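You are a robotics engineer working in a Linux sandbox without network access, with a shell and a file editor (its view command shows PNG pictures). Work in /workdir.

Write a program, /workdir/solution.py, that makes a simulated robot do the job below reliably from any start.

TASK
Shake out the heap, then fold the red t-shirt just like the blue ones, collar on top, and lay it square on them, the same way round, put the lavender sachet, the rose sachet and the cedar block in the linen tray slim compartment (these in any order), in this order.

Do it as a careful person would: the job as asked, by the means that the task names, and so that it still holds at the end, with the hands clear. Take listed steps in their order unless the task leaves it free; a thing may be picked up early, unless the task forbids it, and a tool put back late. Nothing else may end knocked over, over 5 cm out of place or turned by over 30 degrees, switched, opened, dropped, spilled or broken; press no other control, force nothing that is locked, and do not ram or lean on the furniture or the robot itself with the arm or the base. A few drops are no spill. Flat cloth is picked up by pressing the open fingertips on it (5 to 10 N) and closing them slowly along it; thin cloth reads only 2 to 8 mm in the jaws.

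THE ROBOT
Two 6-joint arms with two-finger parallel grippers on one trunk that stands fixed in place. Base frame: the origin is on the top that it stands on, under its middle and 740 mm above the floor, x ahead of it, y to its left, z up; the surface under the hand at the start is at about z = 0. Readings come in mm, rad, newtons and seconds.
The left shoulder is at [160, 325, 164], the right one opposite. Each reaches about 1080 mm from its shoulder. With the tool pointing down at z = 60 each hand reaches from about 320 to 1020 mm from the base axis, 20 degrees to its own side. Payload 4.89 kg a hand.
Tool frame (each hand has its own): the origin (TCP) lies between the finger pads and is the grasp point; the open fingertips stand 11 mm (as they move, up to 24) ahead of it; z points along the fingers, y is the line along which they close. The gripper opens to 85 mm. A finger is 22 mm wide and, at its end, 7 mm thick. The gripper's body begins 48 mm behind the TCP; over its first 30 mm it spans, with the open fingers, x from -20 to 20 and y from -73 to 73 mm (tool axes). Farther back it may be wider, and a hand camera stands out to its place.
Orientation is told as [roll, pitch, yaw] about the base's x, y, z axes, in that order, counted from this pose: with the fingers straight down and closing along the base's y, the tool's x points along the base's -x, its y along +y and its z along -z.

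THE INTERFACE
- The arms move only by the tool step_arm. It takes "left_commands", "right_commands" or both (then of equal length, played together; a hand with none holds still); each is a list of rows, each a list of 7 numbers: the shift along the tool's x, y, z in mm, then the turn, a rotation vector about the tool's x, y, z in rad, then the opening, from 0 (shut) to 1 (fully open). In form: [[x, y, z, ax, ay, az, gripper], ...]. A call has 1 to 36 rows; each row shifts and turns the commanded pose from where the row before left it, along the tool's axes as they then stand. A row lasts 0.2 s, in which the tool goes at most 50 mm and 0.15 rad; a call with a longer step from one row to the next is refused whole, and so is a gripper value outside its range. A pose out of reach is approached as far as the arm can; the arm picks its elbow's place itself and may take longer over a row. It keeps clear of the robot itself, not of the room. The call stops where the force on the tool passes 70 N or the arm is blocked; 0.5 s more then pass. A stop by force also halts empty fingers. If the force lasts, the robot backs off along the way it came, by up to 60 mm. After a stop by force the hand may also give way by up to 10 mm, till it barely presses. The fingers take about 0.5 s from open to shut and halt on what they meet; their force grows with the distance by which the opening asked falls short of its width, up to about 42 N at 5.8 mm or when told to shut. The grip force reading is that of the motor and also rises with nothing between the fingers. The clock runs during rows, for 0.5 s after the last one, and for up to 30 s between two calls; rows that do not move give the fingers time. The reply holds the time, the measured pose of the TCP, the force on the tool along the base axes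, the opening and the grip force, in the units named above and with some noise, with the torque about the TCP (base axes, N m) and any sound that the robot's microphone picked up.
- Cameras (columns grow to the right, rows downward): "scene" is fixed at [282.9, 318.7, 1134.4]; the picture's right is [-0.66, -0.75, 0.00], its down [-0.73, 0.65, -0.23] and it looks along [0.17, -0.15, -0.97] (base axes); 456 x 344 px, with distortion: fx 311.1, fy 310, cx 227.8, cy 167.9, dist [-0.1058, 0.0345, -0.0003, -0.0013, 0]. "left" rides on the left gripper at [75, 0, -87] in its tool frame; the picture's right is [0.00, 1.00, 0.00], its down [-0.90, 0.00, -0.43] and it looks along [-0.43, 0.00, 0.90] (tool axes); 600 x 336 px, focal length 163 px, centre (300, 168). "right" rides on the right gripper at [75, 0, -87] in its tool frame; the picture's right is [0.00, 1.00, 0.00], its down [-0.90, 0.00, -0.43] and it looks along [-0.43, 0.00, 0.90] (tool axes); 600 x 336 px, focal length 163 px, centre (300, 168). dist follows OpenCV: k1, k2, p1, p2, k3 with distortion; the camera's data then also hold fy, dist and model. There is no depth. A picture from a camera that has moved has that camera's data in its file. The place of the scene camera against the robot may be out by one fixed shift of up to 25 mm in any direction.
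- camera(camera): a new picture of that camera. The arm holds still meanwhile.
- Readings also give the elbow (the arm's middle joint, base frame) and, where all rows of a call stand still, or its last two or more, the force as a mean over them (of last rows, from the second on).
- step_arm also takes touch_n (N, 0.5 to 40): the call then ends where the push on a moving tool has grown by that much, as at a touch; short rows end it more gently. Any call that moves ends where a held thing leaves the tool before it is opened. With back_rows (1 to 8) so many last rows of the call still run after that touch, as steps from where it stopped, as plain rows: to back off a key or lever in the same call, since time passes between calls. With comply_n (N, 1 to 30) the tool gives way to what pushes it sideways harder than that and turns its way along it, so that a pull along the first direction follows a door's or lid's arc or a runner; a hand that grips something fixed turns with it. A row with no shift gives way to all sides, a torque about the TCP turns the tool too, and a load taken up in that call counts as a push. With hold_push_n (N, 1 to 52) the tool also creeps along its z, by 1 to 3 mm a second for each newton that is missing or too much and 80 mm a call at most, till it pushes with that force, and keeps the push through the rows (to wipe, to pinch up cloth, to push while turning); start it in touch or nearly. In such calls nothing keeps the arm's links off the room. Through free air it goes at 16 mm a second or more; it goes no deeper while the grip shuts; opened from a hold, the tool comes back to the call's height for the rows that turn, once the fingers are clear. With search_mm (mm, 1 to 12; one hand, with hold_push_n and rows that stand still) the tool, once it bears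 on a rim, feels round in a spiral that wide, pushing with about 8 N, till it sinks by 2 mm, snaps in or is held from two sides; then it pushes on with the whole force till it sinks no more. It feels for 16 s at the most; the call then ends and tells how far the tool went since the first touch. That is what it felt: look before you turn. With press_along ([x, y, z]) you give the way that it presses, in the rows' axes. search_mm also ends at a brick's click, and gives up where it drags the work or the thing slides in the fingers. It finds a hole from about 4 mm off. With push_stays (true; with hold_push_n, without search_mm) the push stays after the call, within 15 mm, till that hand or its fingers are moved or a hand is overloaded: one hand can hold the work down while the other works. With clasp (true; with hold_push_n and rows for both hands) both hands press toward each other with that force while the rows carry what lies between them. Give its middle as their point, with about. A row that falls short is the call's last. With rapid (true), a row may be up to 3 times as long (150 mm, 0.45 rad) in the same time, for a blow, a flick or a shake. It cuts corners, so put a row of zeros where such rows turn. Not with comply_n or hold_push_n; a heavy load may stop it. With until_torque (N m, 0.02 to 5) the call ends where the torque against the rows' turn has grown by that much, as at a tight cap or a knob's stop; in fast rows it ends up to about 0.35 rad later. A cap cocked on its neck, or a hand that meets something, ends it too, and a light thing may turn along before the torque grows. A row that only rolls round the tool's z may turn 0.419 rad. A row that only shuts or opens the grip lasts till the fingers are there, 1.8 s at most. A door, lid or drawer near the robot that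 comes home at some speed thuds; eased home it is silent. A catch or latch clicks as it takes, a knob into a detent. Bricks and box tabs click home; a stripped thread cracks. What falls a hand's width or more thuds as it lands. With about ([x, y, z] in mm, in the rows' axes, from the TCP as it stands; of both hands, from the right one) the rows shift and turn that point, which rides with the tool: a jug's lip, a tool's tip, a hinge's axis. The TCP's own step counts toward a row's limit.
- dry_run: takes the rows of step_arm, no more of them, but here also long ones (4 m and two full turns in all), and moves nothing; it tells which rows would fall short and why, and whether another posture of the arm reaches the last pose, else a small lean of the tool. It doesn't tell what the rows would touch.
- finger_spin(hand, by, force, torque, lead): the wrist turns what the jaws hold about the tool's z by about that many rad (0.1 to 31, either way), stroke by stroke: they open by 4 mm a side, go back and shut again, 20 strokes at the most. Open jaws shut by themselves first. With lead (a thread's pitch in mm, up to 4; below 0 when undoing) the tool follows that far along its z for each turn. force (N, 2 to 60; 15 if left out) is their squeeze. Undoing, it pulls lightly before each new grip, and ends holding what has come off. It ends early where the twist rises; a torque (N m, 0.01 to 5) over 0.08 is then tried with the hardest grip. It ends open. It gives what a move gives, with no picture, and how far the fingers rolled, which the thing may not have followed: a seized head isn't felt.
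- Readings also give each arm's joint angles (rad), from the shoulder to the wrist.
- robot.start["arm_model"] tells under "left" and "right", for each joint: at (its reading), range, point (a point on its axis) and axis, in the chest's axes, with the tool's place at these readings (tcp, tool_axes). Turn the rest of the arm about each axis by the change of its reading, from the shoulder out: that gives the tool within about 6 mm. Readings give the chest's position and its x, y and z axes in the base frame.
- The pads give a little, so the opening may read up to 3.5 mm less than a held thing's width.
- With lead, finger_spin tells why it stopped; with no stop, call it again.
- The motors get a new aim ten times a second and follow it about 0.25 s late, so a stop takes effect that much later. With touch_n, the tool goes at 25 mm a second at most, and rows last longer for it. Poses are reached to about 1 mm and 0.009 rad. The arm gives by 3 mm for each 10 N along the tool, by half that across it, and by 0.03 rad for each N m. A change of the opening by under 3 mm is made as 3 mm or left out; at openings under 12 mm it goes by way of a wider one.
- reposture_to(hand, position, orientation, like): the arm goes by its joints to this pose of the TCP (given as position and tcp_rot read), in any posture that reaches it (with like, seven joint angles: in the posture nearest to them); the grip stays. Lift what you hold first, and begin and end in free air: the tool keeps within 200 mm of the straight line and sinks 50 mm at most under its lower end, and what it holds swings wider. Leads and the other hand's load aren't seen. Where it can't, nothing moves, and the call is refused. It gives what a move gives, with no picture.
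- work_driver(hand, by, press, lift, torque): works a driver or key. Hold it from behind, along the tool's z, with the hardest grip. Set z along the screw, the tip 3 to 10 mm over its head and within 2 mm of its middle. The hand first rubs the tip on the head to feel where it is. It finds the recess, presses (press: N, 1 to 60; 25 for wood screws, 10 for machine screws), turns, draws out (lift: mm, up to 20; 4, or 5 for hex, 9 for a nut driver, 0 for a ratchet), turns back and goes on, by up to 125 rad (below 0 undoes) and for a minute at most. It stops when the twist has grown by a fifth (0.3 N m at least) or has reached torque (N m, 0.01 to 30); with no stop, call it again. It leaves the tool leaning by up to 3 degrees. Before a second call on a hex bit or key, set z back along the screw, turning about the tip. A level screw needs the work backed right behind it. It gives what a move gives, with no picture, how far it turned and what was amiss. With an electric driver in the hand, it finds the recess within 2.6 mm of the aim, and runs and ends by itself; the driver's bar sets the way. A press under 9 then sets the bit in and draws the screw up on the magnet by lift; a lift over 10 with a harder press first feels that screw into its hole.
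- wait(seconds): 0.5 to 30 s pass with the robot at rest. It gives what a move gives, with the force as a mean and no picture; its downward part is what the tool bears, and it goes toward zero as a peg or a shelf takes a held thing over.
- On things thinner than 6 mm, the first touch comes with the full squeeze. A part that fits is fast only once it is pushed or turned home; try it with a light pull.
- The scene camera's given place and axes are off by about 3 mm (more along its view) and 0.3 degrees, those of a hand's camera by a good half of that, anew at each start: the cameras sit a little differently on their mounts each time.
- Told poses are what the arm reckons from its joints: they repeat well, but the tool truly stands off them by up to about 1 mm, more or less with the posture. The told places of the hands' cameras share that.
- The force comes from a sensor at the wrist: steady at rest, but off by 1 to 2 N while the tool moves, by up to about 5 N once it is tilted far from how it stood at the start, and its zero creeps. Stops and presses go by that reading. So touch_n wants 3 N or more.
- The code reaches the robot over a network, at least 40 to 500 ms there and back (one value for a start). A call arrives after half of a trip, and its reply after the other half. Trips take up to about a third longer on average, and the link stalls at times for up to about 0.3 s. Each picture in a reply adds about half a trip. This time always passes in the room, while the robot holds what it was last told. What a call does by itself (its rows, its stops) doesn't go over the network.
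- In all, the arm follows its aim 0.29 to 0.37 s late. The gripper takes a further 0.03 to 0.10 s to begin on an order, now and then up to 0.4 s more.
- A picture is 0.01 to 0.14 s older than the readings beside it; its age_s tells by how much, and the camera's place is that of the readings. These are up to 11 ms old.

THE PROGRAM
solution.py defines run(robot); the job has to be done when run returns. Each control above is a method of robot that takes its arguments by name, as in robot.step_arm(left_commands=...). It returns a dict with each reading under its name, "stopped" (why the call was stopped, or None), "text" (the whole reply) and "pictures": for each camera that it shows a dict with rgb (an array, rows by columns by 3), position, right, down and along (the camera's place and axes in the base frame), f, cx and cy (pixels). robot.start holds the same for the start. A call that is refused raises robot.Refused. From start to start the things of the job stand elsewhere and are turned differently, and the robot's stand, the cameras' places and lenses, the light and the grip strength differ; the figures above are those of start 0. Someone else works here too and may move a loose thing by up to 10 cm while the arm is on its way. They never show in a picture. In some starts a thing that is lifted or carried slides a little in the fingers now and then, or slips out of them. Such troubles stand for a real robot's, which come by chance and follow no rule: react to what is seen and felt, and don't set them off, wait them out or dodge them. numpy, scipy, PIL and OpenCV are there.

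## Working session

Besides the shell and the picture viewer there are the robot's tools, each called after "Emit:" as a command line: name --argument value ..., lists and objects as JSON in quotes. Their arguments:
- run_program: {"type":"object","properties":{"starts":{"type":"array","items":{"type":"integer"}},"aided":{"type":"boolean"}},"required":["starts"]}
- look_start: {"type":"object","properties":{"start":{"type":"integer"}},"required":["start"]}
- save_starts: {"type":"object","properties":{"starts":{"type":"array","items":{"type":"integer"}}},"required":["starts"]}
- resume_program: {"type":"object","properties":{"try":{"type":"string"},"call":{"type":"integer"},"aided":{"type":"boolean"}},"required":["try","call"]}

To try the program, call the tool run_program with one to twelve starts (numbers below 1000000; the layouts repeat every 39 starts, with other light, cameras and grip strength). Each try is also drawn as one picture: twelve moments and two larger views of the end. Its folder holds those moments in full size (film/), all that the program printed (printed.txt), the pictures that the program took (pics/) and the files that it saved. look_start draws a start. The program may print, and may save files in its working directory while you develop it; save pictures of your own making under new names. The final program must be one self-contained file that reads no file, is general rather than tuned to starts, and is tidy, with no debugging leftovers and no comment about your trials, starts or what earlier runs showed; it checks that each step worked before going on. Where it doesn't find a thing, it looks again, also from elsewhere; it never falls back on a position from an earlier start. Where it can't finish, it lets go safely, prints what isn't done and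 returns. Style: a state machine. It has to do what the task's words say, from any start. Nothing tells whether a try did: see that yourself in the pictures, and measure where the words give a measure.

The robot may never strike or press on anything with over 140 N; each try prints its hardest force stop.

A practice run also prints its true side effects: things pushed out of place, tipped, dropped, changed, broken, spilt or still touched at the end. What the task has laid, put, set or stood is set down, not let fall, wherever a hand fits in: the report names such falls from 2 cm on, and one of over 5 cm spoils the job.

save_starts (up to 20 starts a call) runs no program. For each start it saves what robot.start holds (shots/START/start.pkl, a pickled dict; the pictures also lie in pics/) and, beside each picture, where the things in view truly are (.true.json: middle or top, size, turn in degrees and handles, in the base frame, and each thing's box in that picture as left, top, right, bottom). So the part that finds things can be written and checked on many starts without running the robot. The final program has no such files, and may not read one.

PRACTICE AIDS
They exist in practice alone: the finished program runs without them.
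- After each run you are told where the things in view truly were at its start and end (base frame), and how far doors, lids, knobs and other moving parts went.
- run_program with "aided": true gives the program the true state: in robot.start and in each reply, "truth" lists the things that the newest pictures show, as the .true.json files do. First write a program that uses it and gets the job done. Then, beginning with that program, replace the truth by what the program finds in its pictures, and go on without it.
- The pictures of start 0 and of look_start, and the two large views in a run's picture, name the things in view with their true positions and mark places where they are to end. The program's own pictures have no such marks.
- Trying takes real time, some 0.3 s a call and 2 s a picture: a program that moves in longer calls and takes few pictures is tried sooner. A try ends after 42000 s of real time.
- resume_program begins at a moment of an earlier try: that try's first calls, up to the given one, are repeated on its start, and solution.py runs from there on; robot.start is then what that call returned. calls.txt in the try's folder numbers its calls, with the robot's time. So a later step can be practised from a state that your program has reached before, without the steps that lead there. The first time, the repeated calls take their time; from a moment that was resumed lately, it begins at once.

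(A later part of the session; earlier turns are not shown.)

```bash
cd /workdir && ls -la . dev dev/src && cat dev/src/a_base.py
```

```text
.:
total 36
drwxr-xr-x  7 agent agent 4096 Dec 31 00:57 .
drwxr-xr-x 22 root  root  4096 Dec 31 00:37 ..
drwxr-xr-x  3 agent agent 4096 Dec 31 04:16 dev
drwxr-xr-x  2 agent agent 4096 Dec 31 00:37 pics
drwxr-xr-x 45 agent agent 4096 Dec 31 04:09 runs
drwxr-xr-x 42 agent agent 4096 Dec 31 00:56 shots
-rw-r--r--  1 agent agent 7834 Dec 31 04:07 solution.py
drwxr-xr-x  3 agent agent 4096 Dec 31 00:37 start0

dev:
total 11864
drwxr-xr-x 3 agent agent    4096 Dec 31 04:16 .
drwxr-xr-x 7 agent agent    4096 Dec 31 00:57 ..
-rw-r--r-- 1 agent agent    1240 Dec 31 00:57 e1.py
-rw-r--r-- 1 agent agent     834 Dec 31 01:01 e2.py
-rw-r--r-- 1 agent agent    4796 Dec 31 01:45 e3.py
-rw-r--r-- 1 agent agent    1978 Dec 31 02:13 e4.py
-rw-r--r-- 1 agent agent    9192 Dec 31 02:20 e5.py
-rw-r--r-- 1 agent agent    2846 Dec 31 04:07 e6.py
-rw-r--r-- 1 agent agent     764 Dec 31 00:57 geo.py
-rw-r--r-- 1 agent agent    4224 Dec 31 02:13 lib.py
-rw-r--r-- 1 agent agent     700 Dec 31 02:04 load.txt
-rw-r--r-- 1 agent agent    1306 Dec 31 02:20 m5.py
-rwxr-xr-x 1 agent agent      84 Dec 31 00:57 mk.sh
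-rw-r--r-- 1 agent agent    2533 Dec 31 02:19 mock.py
-rw-r--r-- 1 agent agent     458 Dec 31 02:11 p1.py
-rw-r--r-- 1 agent agent    1349 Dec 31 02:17 p2.py
-rw-r--r-- 1 agent agent     458 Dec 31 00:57 s2.py
-rw-r--r-- 1 agent agent     664 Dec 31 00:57 s3.py
-rw-r--r-- 1 agent agent    1990 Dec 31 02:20 see.py
-rw-r--r-- 1 agent agent     670 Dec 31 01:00 sheet.py
-rw-r--r-- 1 agent agent 5161997 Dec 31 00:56 sheet0.png
-rw-r--r-- 1 agent agent 4954647 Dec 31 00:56 sheet1.png
drwxr-xr-x 2 agent agent    4096 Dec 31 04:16 src
-rw-r--r-- 1 agent agent    1034 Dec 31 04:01 stages.py
-rw-r--r-- 1 agent agent    1048 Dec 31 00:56 summ.py
-rw-r--r-- 1 agent agent    1811 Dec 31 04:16 tsee.py
-rw-r--r-- 1 agent agent 1909137 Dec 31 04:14 v.png

dev/src:
total 32
drwxr-xr-x 2 agent agent  4096 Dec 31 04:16 .
drwxr-xr-x 3 agent agent  4096 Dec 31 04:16 ..
-rw-r--r-- 1 agent agent 11731 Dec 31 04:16 a_base.py
-rw-r--r-- 1 agent agent  9062 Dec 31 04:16 b_see.py
"""Shake out a t-shirt, fold it, stack it on the folded ones and stow the scented things.

Lengths are in mm and angles in rad, in the robot's base frame unless a Frame is named.
"""
from collections import Counter, namedtuple
from enum import Enum, auto

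import cv2
import numpy as np
from scipy.spatial.transform import Rotation

# The robot.
LEFT, RIGHT = HANDS = ("left", "right")
SIDE = {LEFT: 1, RIGHT: -1}
SHOULDER_AXIS = {LEFT: np.array([60.0, 420.0, 164.0]), RIGHT: np.array([60.0, -420.0, 164.0])}
ARM_LENGTH, ARM_OFFSET, WRIST_LINK, TOOL_LENGTH = 817.0, 134.0, 100.0, 242.0
BODY_RADIUS = 280.0             # a low wrist has to stay this far from its shoulder's axis
FINGERS_DOWN = np.diag([-1.0, 1.0, -1.0])
OPEN = 85.0
CAMERA_OFFSET = 75.0
GRIPPER_IN_PICTURE = np.array([
    (217, 183), (251, 183), (251, 222), (243, 266), (357, 266), (351, 218), (351, 183),
    (384, 183), (418, 234), (474, 234), (578, 336), (27, 336), (131, 234), (186, 234)])

# The things.
SHIRT_WIDTH, SHIRT_LENGTH = 315.0, 415.0
PILE_HEIGHT = 48.0
TRAY_LENGTH, TRAY_WIDTH, RIM_HEIGHT, TRAY_FLOOR = 360.0, 260.0, 22.0, 6.0
SLOT_LENGTH, SLOT_WIDTH, WALL = 240.0, 66.0, 8.0
Kind = namedtuple("Kind", "length width tint")
SMALL_THINGS = {                # tint: magenta and warmth, counted from the table's
    "lavender sachet": Kind(54.0, 44.0, (0.18, -0.27)),
    "rose sachet": Kind(54.0, 44.0, (0.12, -0.09)),
    "cedar block": Kind(48.0, 30.0, (0.10, 0.04)),
}
THING_HEIGHT = 20.0

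# Handling the cloth.
HEM_X = 338.0                   # where the hem of the spread shirt is laid
PINCH_OPENING, PINCH_INSET, PINCH_PUSH = 36.0, 14.0, 7.0
PINCH_DRAG = 11.0               # a pinch draws the whole garment outward by this much
HOVER = 100.0
HANG_X, HANG_HEIGHT = 360.0, 476.0


# ---------------------------------------------------------------- geometry

def heading(angle):
    return np.array([np.cos(angle), np.sin(angle)])


def bearing(vector):
    return float(np.arctan2(vector[1], vector[0]))


def distance(a, b):
    return float(np.linalg.norm(np.subtract(a, b)))


def nearest_turn(angle, near, period=np.pi):
    """The angle, changed by whole periods, that lies nearest to another."""
    return (angle - near + period / 2) % period - period / 2 + near


class Frame:
    """A place and a heading on the table: u runs along the heading, v to its left."""

    def __init__(self, origin, angle=0.0):
        self.origin, self.angle = np.array(origin[:2], float), float(angle)
        self.along, self.across = heading(angle), heading(angle + np.pi / 2)

    def world(self, u, v):
        return self.origin + np.multiply.outer(u, self.along) + np.multiply.outer(v, self.across)

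    def local(self, points):
        offset = np.asarray(points, float) - self.origin
        return offset @ self.along, offset @ self.across

    def moved(self, u=0.0, v=0.0, turn=0.0):
        return Frame(self.world(u, v), self.angle + turn)


class Outline:
    """The edge of a garment, measured in a frame."""

    def __init__(self, points, frame):
        self.points, self.frame = points, frame
        self.u, self.v = frame.local(points)
        self.length = self.u.max() - self.u.min()

    def sides(self, u):
        """The right and the left edge at u."""
        return self._extent(self.v, np.abs(self.u - u))

    def ends(self, v):
        """The near and the far edge at v."""
        return self._extent(self.u, np.abs(self.v - v))

    @staticmethod
    def _extent(values, gaps):
        band = values[gaps <= gaps.min() + 3]
        return np.array([band.min(), band.max()])

    def aligned(self, stations, left_share=0.5):
        """The outline in a frame laid along its middle line (or one side) at these stations."""
        line = [self.sides(u) @ (1 - left_share, left_share) for u in stations]
        slope, offset = np.polyfit(stations, line, 1)
        return Outline(self.points, self.frame.moved(0, offset, np.arctan(slope)))

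    def squared(self):
        """The outline of a folded garment in a frame at its middle, along its middle line."""
        stations = np.linspace(self.u.min() + 45, self.u.max() - 45, 12)
        straight = self.aligned(stations)
        return Outline(self.points, straight.frame.moved(straight.u.min() + straight.length / 2))

    def width(self):
        stations = np.linspace(self.u.min() + 45, self.u.max() - 45, 12)
        return float(np.percentile([np.ptp(self.sides(u)) for u in stations], 80))

    def tip(self, side):
        """The (u, v) of the farthest point to one side of the middle: a point of the collar."""
        band = np.abs(self.v - side * 52) < 34
        if not band.any():
            return np.zeros(2)
        farthest = band & (self.u > self.u[band].max() - 3)
        return np.array([self.u[band].max(), self.v[farthest].mean()])


# ---------------------------------------------------------------- the arms

Pose = namedtuple("Pose", "position rotation opening")


def finger_reach(opening):
    """How far the fingertips stand ahead of the TCP."""
    return float(np.interp(opening, [0, 34, 60, OPEN], [24, 23, 19, 11]))


def reach_to_spare(hand, pose):
    """By how much the arm could stretch beyond this pose."""
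    tool = pose.rotation[:, 2]
    wrist = pose.position - TOOL_LENGTH * tool - SHOULDER_AXIS[hand]
    plane = bearing(wrist) + SIDE[hand] * np.arcsin(min(1, ARM_OFFSET / np.hypot(*wrist[:2])))
    link = np.cross(tool, np.append(heading(plane + np.pi / 2), 0))
    forearm = wrist - WRIST_LINK * link / np.linalg.norm(link)
    return ARM_LENGTH - np.hypot(forearm[:2] @ heading(plane), forearm[2])


def leaning(place, height, yaw, opening, lean=0.0, toward=0.0):
    """The pose with the fingertips at a place, the fingers leaning toward a bearing."""
    tilt = Rotation.from_rotvec(lean * np.append(heading(toward - np.pi / 2), 0))
    rotation = (tilt * Rotation.from_euler("z", yaw)).as_matrix() @ FINGERS_DOWN
    tip = np.array([place[0], place[1], height])
    return Pose(tip - finger_reach(opening) * rotation[:, 2], rotation, opening)


def upright(hand, place, height, yaw, opening):
    """The pose with the fingertips at a place, leaning no more than the arm's reach demands."""
    outward = bearing(np.subtract(place, SHOULDER_AXIS[hand][:2]))
    for lean in np.arange(0, 1.0, 0.04):
        pose = leaning(place, height, yaw, opening, lean, outward)
        if reach_to_spare(hand, pose) > 8:
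            break
    return pose


def shifted(pose, by, opening=None):
    return Pose(pose.position + by, pose.rotation, pose.opening if opening is None else opening)


class Arms:
    """Moves the hands through poses and keeps the latest readings."""

    def __init__(self, robot):
        self.robot, self.reading = robot, robot.start
        self.opening = {hand: min(OPEN, self.width(hand)) for hand in HANDS}

    def pose(self, hand):
        turn = Rotation.from_euler("xyz", self.reading[hand + "_tcp_rot"]).as_matrix()
        position = np.array(self.reading[hand + "_position"], float)
        return Pose(position, turn @ FINGERS_DOWN, self.opening[hand])

    def tip(self, hand):
        pose = self.pose(hand)
        return pose.position + finger_reach(self.width(hand)) * pose.rotation[:, 2]

    def yaw(self, hand):
        return bearing(self.pose(hand).rotation[:, 1]) - np.pi / 2

    def width(self, hand):
        return float(self.reading[hand + "_grip_width"])

    def holds_cloth(self, hands=HANDS):
        return all(self.opening[hand] == 0 and 1.0 < self.width(hand) < 25 for hand in hands)

    def picture(self, hand):
        return self.robot.camera(camera=hand)["pictures"][hand]

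    def play(self, rows, **options):
        """Run one call's rows. False if it was refused or stopped."""
        try:
            self.reading = self.robot.step_arm(
                **{hand + "_commands": rows[hand] for hand in rows}, **options)
        except self.robot.Refused:
            return False
        for hand in rows:
            self.opening[hand] = rows[hand][-1][6] * OPEN
        return not self.reading["stopped"]

    def move(self, *waypoints, step=45.0, **options):
        """Go through waypoints, each a dict of poses by hand. True if the hands got there."""
        hands = [hand for hand in HANDS if any(hand in waypoint for waypoint in waypoints)]
        current = {hand: self.pose(hand) for hand in hands}
        path = []
        for waypoint in waypoints:
            target = {**current, **waypoint}
            path += self._between(current, target, step)
            current = target
        for first in range(0, len(path), 36):
            part = path[first:first + 36]
            rows = {hand: self._rows([self.pose(hand)] + [poses[hand] for poses in part])
                    for hand in hands}
            if not self.play(rows, **options):
                return False
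            if any(distance(self.pose(hand).position, part[-1][hand].position) > 12
                   for hand in hands):
                return False
        return True

    @staticmethod
    def _between(start, end, step):
        turns = {hand: Rotation.from_matrix(start[hand].rotation.T @ end[hand].rotation).as_rotvec()
                 for hand in start}
        count = int(np.ceil(max(
            max(distance(start[hand].position, end[hand].position) / step,
                np.linalg.norm(turns[hand]) / 0.135, 1) for hand in start)))
        return [{hand: Pose(a.position + share * (end[hand].position - a.position),
                            a.rotation @ Rotation.from_rotvec(share * turns[hand]).as_matrix(),
                            a.opening + share * (end[hand].opening - a.opening))
                 for hand, a in start.items()}
                for share in np.arange(1, count + 1) / count]

    @staticmethod
    def _rows(poses):
        return [[*(a.rotation.T @ (b.position - a.position)).tolist(),
                 *Rotation.from_matrix(a.rotation.T @ b.rotation).as_rotvec().tolist(),
                 float(np.clip(b.opening / OPEN, 0, 1))] for a, b in zip(poses, poses[1:])]

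    def travel(self, target):
        """Take both hands to poses, round a corner where one has to pass behind the other."""
        start = {hand: self.pose(hand) for hand in HANDS}

        def gap(poses):
            return poses[LEFT].position - poses[RIGHT].position

        staggered = [poses for poses in (start, target)
                     if gap(poses)[0] < -220 and gap(poses)[1] < 200]
        if len(staggered) != 1:
            return self.move(target)
        abreast = target if staggered[0] is start else start
        corner = {hand: shifted(pose, [0, abreast[hand].position[1] - pose.position[1], 0])
                  for hand, pose in staggered[0].items()}
        return self.move(corner, target)

    def pinch(self, poses, push=PINCH_PUSH):
        """Press the fingertips on the cloth at these poses and close them along it."""
        if not self.move({hand: shifted(pose, [0, 0, 9]) for hand, pose in poses.items()}):
            return False
        shares = [1, 1, 1, 0.75, 0.5, 0.25, 0]
        self.play({hand: [[0] * 6 + [share * pose.opening / OPEN] for share in shares]
                   for hand, pose in poses.items()}, hold_push_n=push)
        return self.holds_cloth(poses)

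    def let_go(self, hands=HANDS, stroke=(0.0, 0.0)):
        """Open low over the cloth, stroke the pinched pleat flat and rise."""
        poses = {hand: self.pose(hand) for hand in hands}
        steps = [(0, 2), (0, 4), (0.5, 4), (1, 5), (1, 60), (1, 110)]
        return self.move(*[{hand: shifted(pose, np.append(np.multiply(stroke, share), rise), 38.0)
                            for hand, pose in poses.items()} for share, rise in steps])
```

```bash
cd /workdir && cat dev/src/b_see.py
```

```text
# ---------------------------------------------------------------- seeing

Thing = namedtuple("Thing", "frame length width")


class PlanView:
    """Hand camera pictures laid on a level plane, as if seen from straight above."""

    def __init__(self, pictures, frame, half_size, height, pixel=2.0):
        self.frame, self.half_size, self.pixel = frame, np.array(half_size, float), pixel
        self.u = np.arange(-half_size[0], half_size[0], pixel)
        self.v = np.arange(-half_size[1], half_size[1], pixel)
        places = frame.world(*np.meshgrid(self.u, self.v))
        points = np.dstack([places, np.full(places.shape[:2], height)])
        self.rgb = np.zeros(points.shape, np.float32)
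        best_slant = np.full(points.shape[:2], 1.6)
        for picture in pictures:
            rgb, slant = self._sample(picture, points)
            better = slant < best_slant
            self.rgb[better], best_slant[better] = rgb[better], slant[better]
        self.seen = best_slant < 1.6
        red, green, blue = cv2.split(cv2.GaussianBlur(self.rgb, (0, 0), 0.8))
        self.brightness = red + green + blue + 30
        self.magenta = (red - 2 * green + blue) / self.brightness
        self.warmth = (red - blue) / self.brightness

    @staticmethod
    def _sample(picture, points):
        """The picture's colours at the points, and how slantwise it sees them."""
        rays = points - picture["position"]
        depth = np.maximum(rays @ picture["along"], 1.0)
        columns = (picture["f"] * (rays @ picture["right"]) / depth + picture["cx"] - 0.5)
        rows = (picture["f"] * (rays @ picture["down"]) / depth + picture["cy"] - 0.5)
        columns, rows = columns.astype(np.float32), rows.astype(np.float32)
        clear = np.ones(picture["rgb"].shape[:2], np.uint8)
        cv2.fillPoly(clear, [GRIPPER_IN_PICTURE], 0)
        clear = cv2.remap(clear, columns, rows, cv2.INTER_NEAREST) > 0
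        slant = np.hypot(rays[..., 0], rays[..., 1]) / np.abs(rays[..., 2])
        rgb = cv2.remap(picture["rgb"], columns, rows, cv2.INTER_CUBIC, borderMode=cv2.BORDER_REPLICATE)
        return rgb, np.where(clear & (depth > 20), slant, np.inf)

    def patches(self, mask, bridge=0.0):
        """The outer contours of a mask, largest first, with gaps up to bridge closed."""
        size = int(bridge / self.pixel) | 1
        disc = cv2.getStructuringElement(cv2.MORPH_ELLIPSE, (size, size))
        mask = cv2.morphologyEx((mask & self.seen).astype(np.uint8), cv2.MORPH_CLOSE, disc)
        contours, _ = cv2.findContours(mask, cv2.RETR_EXTERNAL, cv2.CHAIN_APPROX_NONE)
        return sorted(contours, key=cv2.contourArea, reverse=True)

    def area(self, contour):
        return cv2.contourArea(contour) * self.pixel ** 2

    def inside(self, contour):
        return cv2.fillPoly(np.zeros(self.seen.shape, np.uint8), [contour], 1) > 0

    def points(self, contour):
        return self.frame.world(*(contour[:, 0] * self.pixel - self.half_size).T)

    def is_whole(self, contour):
        """Whether the patch lies clear of everything that the pictures miss."""
        seen = cv2.erode(self.seen.astype(np.uint8), np.ones((5, 5), np.uint8), borderValue=0)
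        return bool(seen[contour[:, 0, 1], contour[:, 0, 0]].all())

    def red_shirt(self):
        """The contour of the red shirt, or None."""
        patches = self.patches((self.magenta > 0.10) & (self.warmth > 0.10), bridge=18)
        return patches[0] if patches and self.area(patches[0]) > 10000 else None

    def print_area(self, contour):
        """How much of the pale print on the shirt's front shows."""
        hull = self.inside(cv2.convexHull(contour))
        white = (self.warmth < 0.08) & (self.brightness > 1.3 * np.median(self.brightness[hull]))
        core = cv2.erode(hull.astype(np.uint8), np.ones((15, 15), np.uint8)) > 0
        return (white & core & self.inside(contour)).sum() * self.pixel ** 2


def bounding_box(points):
    """The smallest rectangle round the points, its frame along the longer side."""
    centre, (a, b), degrees = cv2.minAreaRect(points.astype(np.float32))
    angle = np.radians(degrees) + (np.pi / 2 if b > a else 0)
    return Thing(Frame(centre, angle), max(a, b), min(a, b))


def farthest_pair(points):
    hull = cv2.convexHull(points.astype(np.float32))[:, 0].astype(float)
    gaps = np.linalg.norm(hull[:, None] - hull[None], axis=2)
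    return hull[list(np.unravel_index(gaps.argmax(), gaps.shape))]


def find_pile(view):
    """The outline of the folded blue shirts in a frame heading from collar to fold, or None."""
    for contour in view.patches((view.warmth < -0.04) & (view.magenta > -0.025), bridge=8):
        points = view.points(contour)
        box = bounding_box(points)
        if (180 < box.length < 290 and 140 < box.width < 240 and view.is_whole(contour)
                and view.area(contour) > 0.8 * box.length * box.width):
            ways = [Outline(points, box.frame.moved(turn=turn)).squared() for turn in (0, np.pi)]
            return max(ways, key=neckline_depth)
    return None


def neckline_depth(outline):
    """How far the middle of the near end is scooped out between two collar points."""
    def near(offsets):
        return np.array([outline.ends(v)[0] for v in offsets])

    points = [near(side * np.arange(38, 66, 4)).min() for side in (1, -1)]
    return near(np.arange(-20, 21, 5)).mean() - np.mean(points)


def find_slot(pictures, guess):
    """The frame of the slim compartment, fitted to its four bright walls near a guess, or None."""
    def best_pair(profile, places, spacing):
        ridge = profile - np.maximum(np.roll(profile, 7), np.roll(profile, -7))
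        half = int(round(spacing / 2))
        score = np.where(np.abs(places) < 35, np.roll(ridge, half) + np.roll(ridge, -half), -np.inf)
        return score.max(), places[score.argmax()]

    fits = []
    for turn in np.radians(np.arange(-6, 6.1, 1.0)):
        view = PlanView(pictures, guess.moved(turn=turn), (90, 180), RIM_HEIGHT, pixel=1.0)
        light = np.ma.array(np.log(view.brightness), mask=~view.seen)
        along = light[np.abs(view.v) < 100].mean(axis=0).filled(np.inf)
        across = light[:, np.abs(view.u) < 30].mean(axis=1).filled(np.inf)
        if np.isfinite(along).all() and np.isfinite(across[np.abs(view.v) < 150]).all():
            score_u, u = best_pair(along, view.u, SLOT_WIDTH + WALL)
            score_v, v = best_pair(np.nan_to_num(across, posinf=10), view.v, SLOT_LENGTH + WALL)
            fits.append((score_u, score_v, view.frame.moved(u, v)))
    if not fits:
        return None
    score_u, score_v, frame = max(fits, key=lambda fit: fit[0])
    return frame if score_u > 0.12 and score_v > 0.1 else None


def find_small_things(picture, centre):
    """The sachets and the block that a picture shows round a place, by name."""
    view = PlanView([picture], Frame(centre), (260, 400), THING_HEIGHT / 2, pixel=1.0)
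    wood = view.seen & (view.warmth > 0.06) & (np.abs(view.magenta + 0.025) < 0.045)
    if not wood.any():
        return {}
    wood &= view.brightness >= np.median(view.brightness[wood])
    magenta = cv2.GaussianBlur(view.magenta, (0, 0), 1.2) - np.median(view.magenta[wood])
    warmth = view.warmth - np.median(view.warmth[wood])
    mask = cv2.morphologyEx((magenta > 0.06).astype(np.uint8), cv2.MORPH_OPEN, np.ones((7, 7), np.uint8))
    found = {}
    for contour in view.patches(mask > 0, bridge=13):
        if not 800 < view.area(contour) < 5000 or not view.is_whole(contour):
            continue
        inside = view.inside(contour)
        tint = np.median(magenta[inside]), np.median(warmth[inside])
        name = min(SMALL_THINGS, key=lambda name: distance(SMALL_THINGS[name].tint, tint))
        kind = SMALL_THINGS[name]
        frame, misfit = fit_box(view.points(contour), kind, picture["position"])
        if distance(kind.tint, tint) < 0.11 and misfit < found.get(name, (None, 7.0))[1]:
            found[name] = Thing(frame, kind.length, kind.width), misfit
    return {name: thing for name, (thing, _) in found.items()}


def fit_box(points, kind, eye):
    """The frame of a box with this silhouette at half its height, and the misfit of its shape."""
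    directions = heading(np.radians(np.arange(0, 180, 5))).T
    high, low = (points @ directions.T).max(axis=0), (points @ directions.T).min(axis=0)
    centre = np.linalg.lstsq(directions, (high + low) / 2, rcond=None)[0]
    smear = (centre - eye[:2]) * THING_HEIGHT / (eye[2] - THING_HEIGHT / 2)
    breadth = high - low - 0.7 * np.abs(directions @ smear)
    fits = []
    for angle in np.radians(np.arange(0, 180, 1.5)):
        frame = Frame(centre, angle)
        rounding = 10.0
        expected = ((kind.length - rounding) * np.abs(directions @ frame.along)
                    + (kind.width - rounding) * np.abs(directions @ frame.across) + rounding)
        error = breadth - expected
        fits.append((np.std(error) + 0.4 * abs(error.mean()), frame))
    misfit, frame = min(fits, key=lambda fit: fit[0])
    return frame, misfit
```

```bash
cd /workdir && cat dev/e5.py
```

```text
VAR={
 7:dict(U=3,w=45,ins=18,slide=0,sh=140,up='ext',C='collar2',rg=0),
 8:dict(U=3,w=34,ins=13,slide=1,sh=140,up='top',C='fold2',rg=1),
 10:dict(U=3,w=34,ins=25,slide=0,sh=110,up='ext',C='side2',rg=0),
 0:dict(U=3,w=45,ins=18,slide=1,sh=110,up='top',C='fold1',rg=1),
 1:dict(U=3,w=34,ins=13,slide=0,sh=140,up='top',C='collar1',rg=0),
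 2:dict(U=3,w=45,ins=31,slide=1,sh=140,up='ext',C='left1',rg=1),
 3:dict(U=3,w=26,ins=10,slide=0,sh=125,up='top',C='fold1',rg=0),
 13:dict(U=2,w=45,ins=18,slide=0,sh=140,up='top',C='collar2',rg=1),
 17:dict(U=2,w=34,ins=13,slide=1,sh=140,up='ext',C='side2',rg=0),
 20:dict(U=2,w=34,ins=25,slide=1,sh=140,up='top',C='fold1',rg=0),
 26:dict(U=2,w=45,ins=31,slide=0,sh=140,up='ext',C='collar1',rg=1),
 30:dict(U=2,w=34,ins=13,slide=0,sh=140,up='ext',C='fold2',rg=1),
}
SIDE={'left':1,'right':-1}
def perp(e): return np.array([-e[1],e[0]])
def ang(v): return float(np.arctan2(v[1],v[0]))
class X(Bot):
    def note(s,tag):
        t=thing(s.last['truth'],'red t-shirt') if any(q['name']=='red t-shirt' for q in s.last['truth']) else None
        f=lambda v:str(np.round(v).astype(int).tolist()).replace(' ','')
        extra=[l for l in s.last['text'].split('\n') if not l.startswith(('time','left_','right_','chest','left joints','right joints'))]
        log(f"{tag} t={s.last['time']:.1f} R{time.time()-T0:.0f}",*[f"{h[0]}{f(s.pos(h))} F{f(s.force(h))} w{s.width(h)} g{s.last[h+'_grasp_force']}" for h in H],' '.join(extra)[:160])
        if t: log('      oc',f(t['own_corners']),'n',f(t['neck']),t['lies_open'],t['top_z']); s.t=t
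        if time.time()-T0>6000: raise SystemExit
    def look(s,x,y,name,z=360,first=(),zz=5):
        s.go(*first,{h:([x,y+110*SIDE[h],z],ori(-SIDE[h]*np.pi/2),1) for h in H}); s.note('look '+name)
        im,ok=mosaic([s.cam(h,name) for h in H],zz); s.last['truth']=s.truth; s.note('seen')
        cv2.imwrite(name+'.png',im[...,::-1]); return outline(im)
    def pinch(s,G,w,slide,rg,z0=0,push=7,pref=None):
        g=w/85; yaw={h:wrap(ang(G[h][1])-np.pi/2,-SIDE[h]*.6 if pref is None else pref[h]) for h in G}
        s.go({h:(P(G[h][0],z0+120),ori(yaw[h]),g) for h in G},{h:(P(G[h][0],z0+tip(w)+9),) for h in G}); s.note('above')
        n=6 if slide else 4; a={}
        for h in G:
            d=s.rot(h).T@P(G[h][1],0)*(w/2-2)/n*slide
            a[h+'_commands']=[[0,0,0,0,0,0,g]]*2+[[d[0],d[1],0,0,0,0,g*(1-(k+1)/n)] for k in range(n)]+[[0,0,0,0,0,0,0]]*slide; s.grip[h]=0.
        s.last=s.r.step_arm(**a,hold_push_n=push); s.note('pinched')
        if rg:
            s.go({h:(s.pos(h)+[0,0,6],None,0.04) for h in G},{h:(s.pos(h)+[0,0,12],None,0) for h in G},{'n':1}); s.note('regrip')
        return yaw
    def release(s,hs,out):
        p={h:s.pos(h) for h in hs}
        return [{h:(p[h]+[0,0,3],None,.45) for h in hs},{h:(p[h]+[0,0,8],) for h in hs},{h:(p[h]+[0,0,14],) for h in hs},{h:(p[h]+P(out*10,70),) for h in hs},{h:(p[h]+P(out*10,120),) for h in hs}]
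def run(robot):
    try: main(robot)
    except SystemExit: log('exit')
def main(robot):
    b=X(robot); V=VAR[sid()]; log(V); T=robot.start['truth']; w,ins=V['w'],V['ins']
    c=np.array(thing(T,'red t-shirt')['centre'][:2]); tray=thing(T,'linen tray'); pile=[t for t in T if t['name']=='folded blue t-shirt' and t['centre'][2]>30][0]
    ta=np.radians(tray['yaw']); yc=min(-120,tray['centre'][1]-130*abs(np.sin(ta))-180*abs(np.cos(ta))-270); log('yc',yc)
    pin=lambda G,**k:b.pinch(G,w,V['slide'],V['rg'],**k)
    def hang(G,yaw,far=False,stretch=False,shake=True):
        A,B=b.pos('left')[:2],b.pos('right')[:2]; d=np.linalg.norm(A-B); a0=ang(A-B)-np.pi/2; a0=wrap(a0,0,2*np.pi)
        def pair(x,z,t=0): return {h:([x,yc+SIDE[h]*d/2,z],tilted(yaw[h]-a0,t)) for h in H}
        up={h:(b.pos(h)+[-30*(b.pos(h)[0]>650),0,130],) for h in H}
        b.go(up,pair(360,500)); b.note('lifted')
        if stretch:
            d=560; b.go(pair(360,500),touch_n=3); b.note('stretched'); d=np.linalg.norm(b.pos('left')-b.pos('right'))-15
        if shake:
            b.go(*[pair(360+k,500) for k in (0,60,-40,60,-40)],step=145,rapid=True); b.note('shaken')
        if far:
            b.go(pair(770,495,1.),{'n':2},pair(370,70,.2),pair(340,32))
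        else: b.go(pair(320,490),pair(725,70),pair(760,32))
        b.note('laid'); return b.release(H,np.array([-1. if far else 1,0]))
    O=b.look(c[0],c[1],'0heap',z=330)
    hull=O[cv2.convexHull(O.astype('f4'),returnPoints=False)[:,0]]; D=np.linalg.norm(hull[:,None]-hull[None],axis=2); i,j=np.unravel_index(D.argmax(),D.shape)
    A,B=sorted([hull[i],hull[j]],key=lambda p:-p[1]+.3*p[0]); u=unit(B-A); log('ends',A,B)
    hi=ins+8
    G={'left':(A+u*hi,u),'right':(B-u*hi,-u)}
    yaw=pin(G,pref={h:ang(-u)-np.pi/2 for h in H}); rel=hang(G,yaw,stretch=True)
    O=b.look(600,yc,'1sleeve',first=rel)
    def frame():
        oc=np.array(b.t['own_corners'])[:,:2]; o=(oc[0]+oc[1])/2; e=perp(unit(oc[0]-oc[1])); W=np.linalg.norm(oc[0]-oc[1])
        if e@(np.array(b.t['centre'][:2])-o)<0: e=-e
        log('frame',o.round(),round(ang(e),3),round(W)); return o,e,perp(e),W
    o,e,n,W=frame()
    if W<270: return log('hem not open')
    def two(pts,d): a,bb=sorted(pts,key=lambda p:-p[1]); return {'left':(a,d),'right':(bb,d)}
    G=two([o+e*ins+k*n*(W/2-18) for k in(1,-1)],e)
    yaw=pin(G); rel=hang(G,yaw,far=V['U']==2,shake=sid()%2==0)
    O=b.look(550,yc,'2hem',first=rel); o,e,n,W=frame()
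    def top_at(O,o,e,n,v,hw=8):
        uv=np.stack([(O-o)@e,(O-o)@n],1); return uv[abs(uv[:,1]-v)<hw,0].max()
    if V['U']==3:
        if b.t['lies_open']<.6: return log('not open')
        G=two([o+n*v+e*(top_at(O,o,e,n,v,4)-ins) for v in(V['sh'],-V['sh'])],-e)
        yaw=pin(G); rel=hang(G,yaw,shake=sid()%2==1)
        O=b.look(550,yc,'3shoulder',first=rel); o,e,n,W=frame()
    if b.t['lies_open']<.7 or e[0]<.8: return log('not open')
    L=top_at(O,o,e,n,0,90); log('L',L)
    for k,name in ((-1,'4side'),(1,'5side')):
        uv=np.stack([(O-o)@e,(O-o)@n*k],1)
        band=lambda a,bb:uv[(uv[:,0]>a)&(uv[:,0]<bb)]
        ex=lambda q:q[q[:,1].argmax()]
        lo=ex(band(30,40)); hi=ex(band(L-150,L-40)) if V['up']=='ext' else ex(band(L-85,L-75))
        vf=94 if k<0 else 189+band(60,250)[:,1].min()
        log('side',lo,hi,vf)
        pt=lambda q,v:o+e*q[0]+n*k*v
        G={'left':(pt(lo,lo[1]-ins),-n*k),'right':(pt(hi,hi[1]-ins),-n*k)}
        yaw=pin(G,pref={h:0 for h in H}); ways=[]
        for th in np.linspace(0,np.pi,11)[1:]:
            wy={}
            for h,q in (('left',lo),('right',hi)):
                v0=(b.pos(h)[:2]-o)@n*k; d=v0-vf-3
                wy[h]=(P(pt(q,vf+3+d*np.cos(th)),30+.8*d*np.sin(th)+8*th/np.pi),)
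            ways.append(wy)
        b.go(*ways); b.note('folded')
        O=b.look(550,yc,name,z=300,first=b.release(H,-n*k),zz=8)
    uv=np.stack([(O-o)@e,(O-o)@n],1); mid=uv[(uv[:,0]>60)&(uv[:,0]<L-60),1]; vm=(mid.max()+mid.min())/2; L=top_at(O,o,e,n,vm,90); log('strip',mid.min(),mid.max(),L)
    G=two([o+n*v+e*(top_at(O,o,e,n,v,4)-ins) for v in(vm+70,vm-70)],-e)
    yaw=pin(G,z0=5); uf=L-229+6; ways=[]
    for th in np.linspace(0,np.pi,15)[1:]:
        wy={}
        for h in H:
            q=b.pos(h)[:2]; u0=(q-o)@e; d=u0-uf
            wy[h]=(P(q+e*(d*np.cos(th)-d),34+.85*d*np.sin(th)+14*th/np.pi),)
        ways.append(wy)
    b.go(*ways); b.note('halved')
    O=b.look(440,yc,'6half',z=250,first=b.release(H,-e),zz=12)
    uv=np.stack([(O-o)@e,(O-o)@n],1); lo,hi=uv.min(0),uv.max(0); log('packet',lo,hi); m=o+e*(lo[0]+hi[0])/2+n*(lo[1]+hi[1])/2; hl,hw=(hi-lo)/2
    pa=np.radians(pile['yaw']-90); E=np.array([np.cos(pa),np.sin(pa)]); N=perp(E); M=np.array(pile['centre'][:2]); da=pa-ang(e)
    C=V['C']; wc=60 if w>40 else 48; ic=wc/2-5
    bottom=lambda v:uv[abs(uv[:,1]-(lo[1]+hi[1])/2-v)<6,0].min()-(lo[0]+hi[0])/2
    S={'collar2':{'left':((bottom(65)+ic,65),(1,0)),'right':((bottom(-65)+ic,-65),(1,0))},'collar1':{'left':((bottom(0)+ic,0),(1,0))},
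       'fold2':{'left':((hl-ic,65),(-1,0)),'right':((hl-ic,-65),(-1,0))},'fold1':{'left':((hl-ic,0),(-1,0))},
       'side2':{'left':((-35,hw-ic),(0,-1)),'right':((-35,ic-hw),(0,1))},'left1':{'left':((-20,hw-ic),(0,-1))}}[C]
    if len(S)==1: b.go({'right':([450,yc-330,300],)})
    G={h:(m+e*q[0]+n*q[1],e*d[0]+n*d[1]) for h,(q,d) in S.items()}
    yaw=b.pinch(G,wc,V['slide'],V['rg'],z0=12,push=9)
    rel={h:np.array([(b.pos(h)[:2]-m)@e,(b.pos(h)[:2]-m)@n]) for h in S}
    here=lambda du,dv,z:{h:(P(m+e*(rel[h][0]+du)+n*(rel[h][1]+dv),z),) for h in S}
    there=lambda du,dv,z:{h:(P(M+E*(rel[h][0]+du)+N*(rel[h][1]+dv),z),ori(yaw[h]+da)) for h in S}
    d=np.array(S['left'][1],float); Lh={'c':215,'f':210,'s':0,'l':170}[C[0]]
    if C=='side2':
        b.go(here(0,0,230)); b.note('lifted'); b.cam('scene','7air')
        b.go(there(90,0,240),there(70,0,180),there(0,0,85),step=30)
    else:
        b.go(here(*(d*Lh*.7),Lh+100)); b.note('lifted'); b.cam('scene','7air')
        b.go(there(*(d*Lh),Lh+100),{'n':2},there(*(d*Lh),Lh+70),there(*(d*15),105),there(0,0,85),step=30)
    b.note('placed')
    O=b.look(M[0],M[1]-40,'8pile',z=260,first=b.release(list(S),-(E*d[0]+N*d[1])),zz=55)
    uv=np.stack([(O-M)@E,(O-M)@N],1); log('onpile',uv.min(0),uv.max(0)); log(b.last['truth'])
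```

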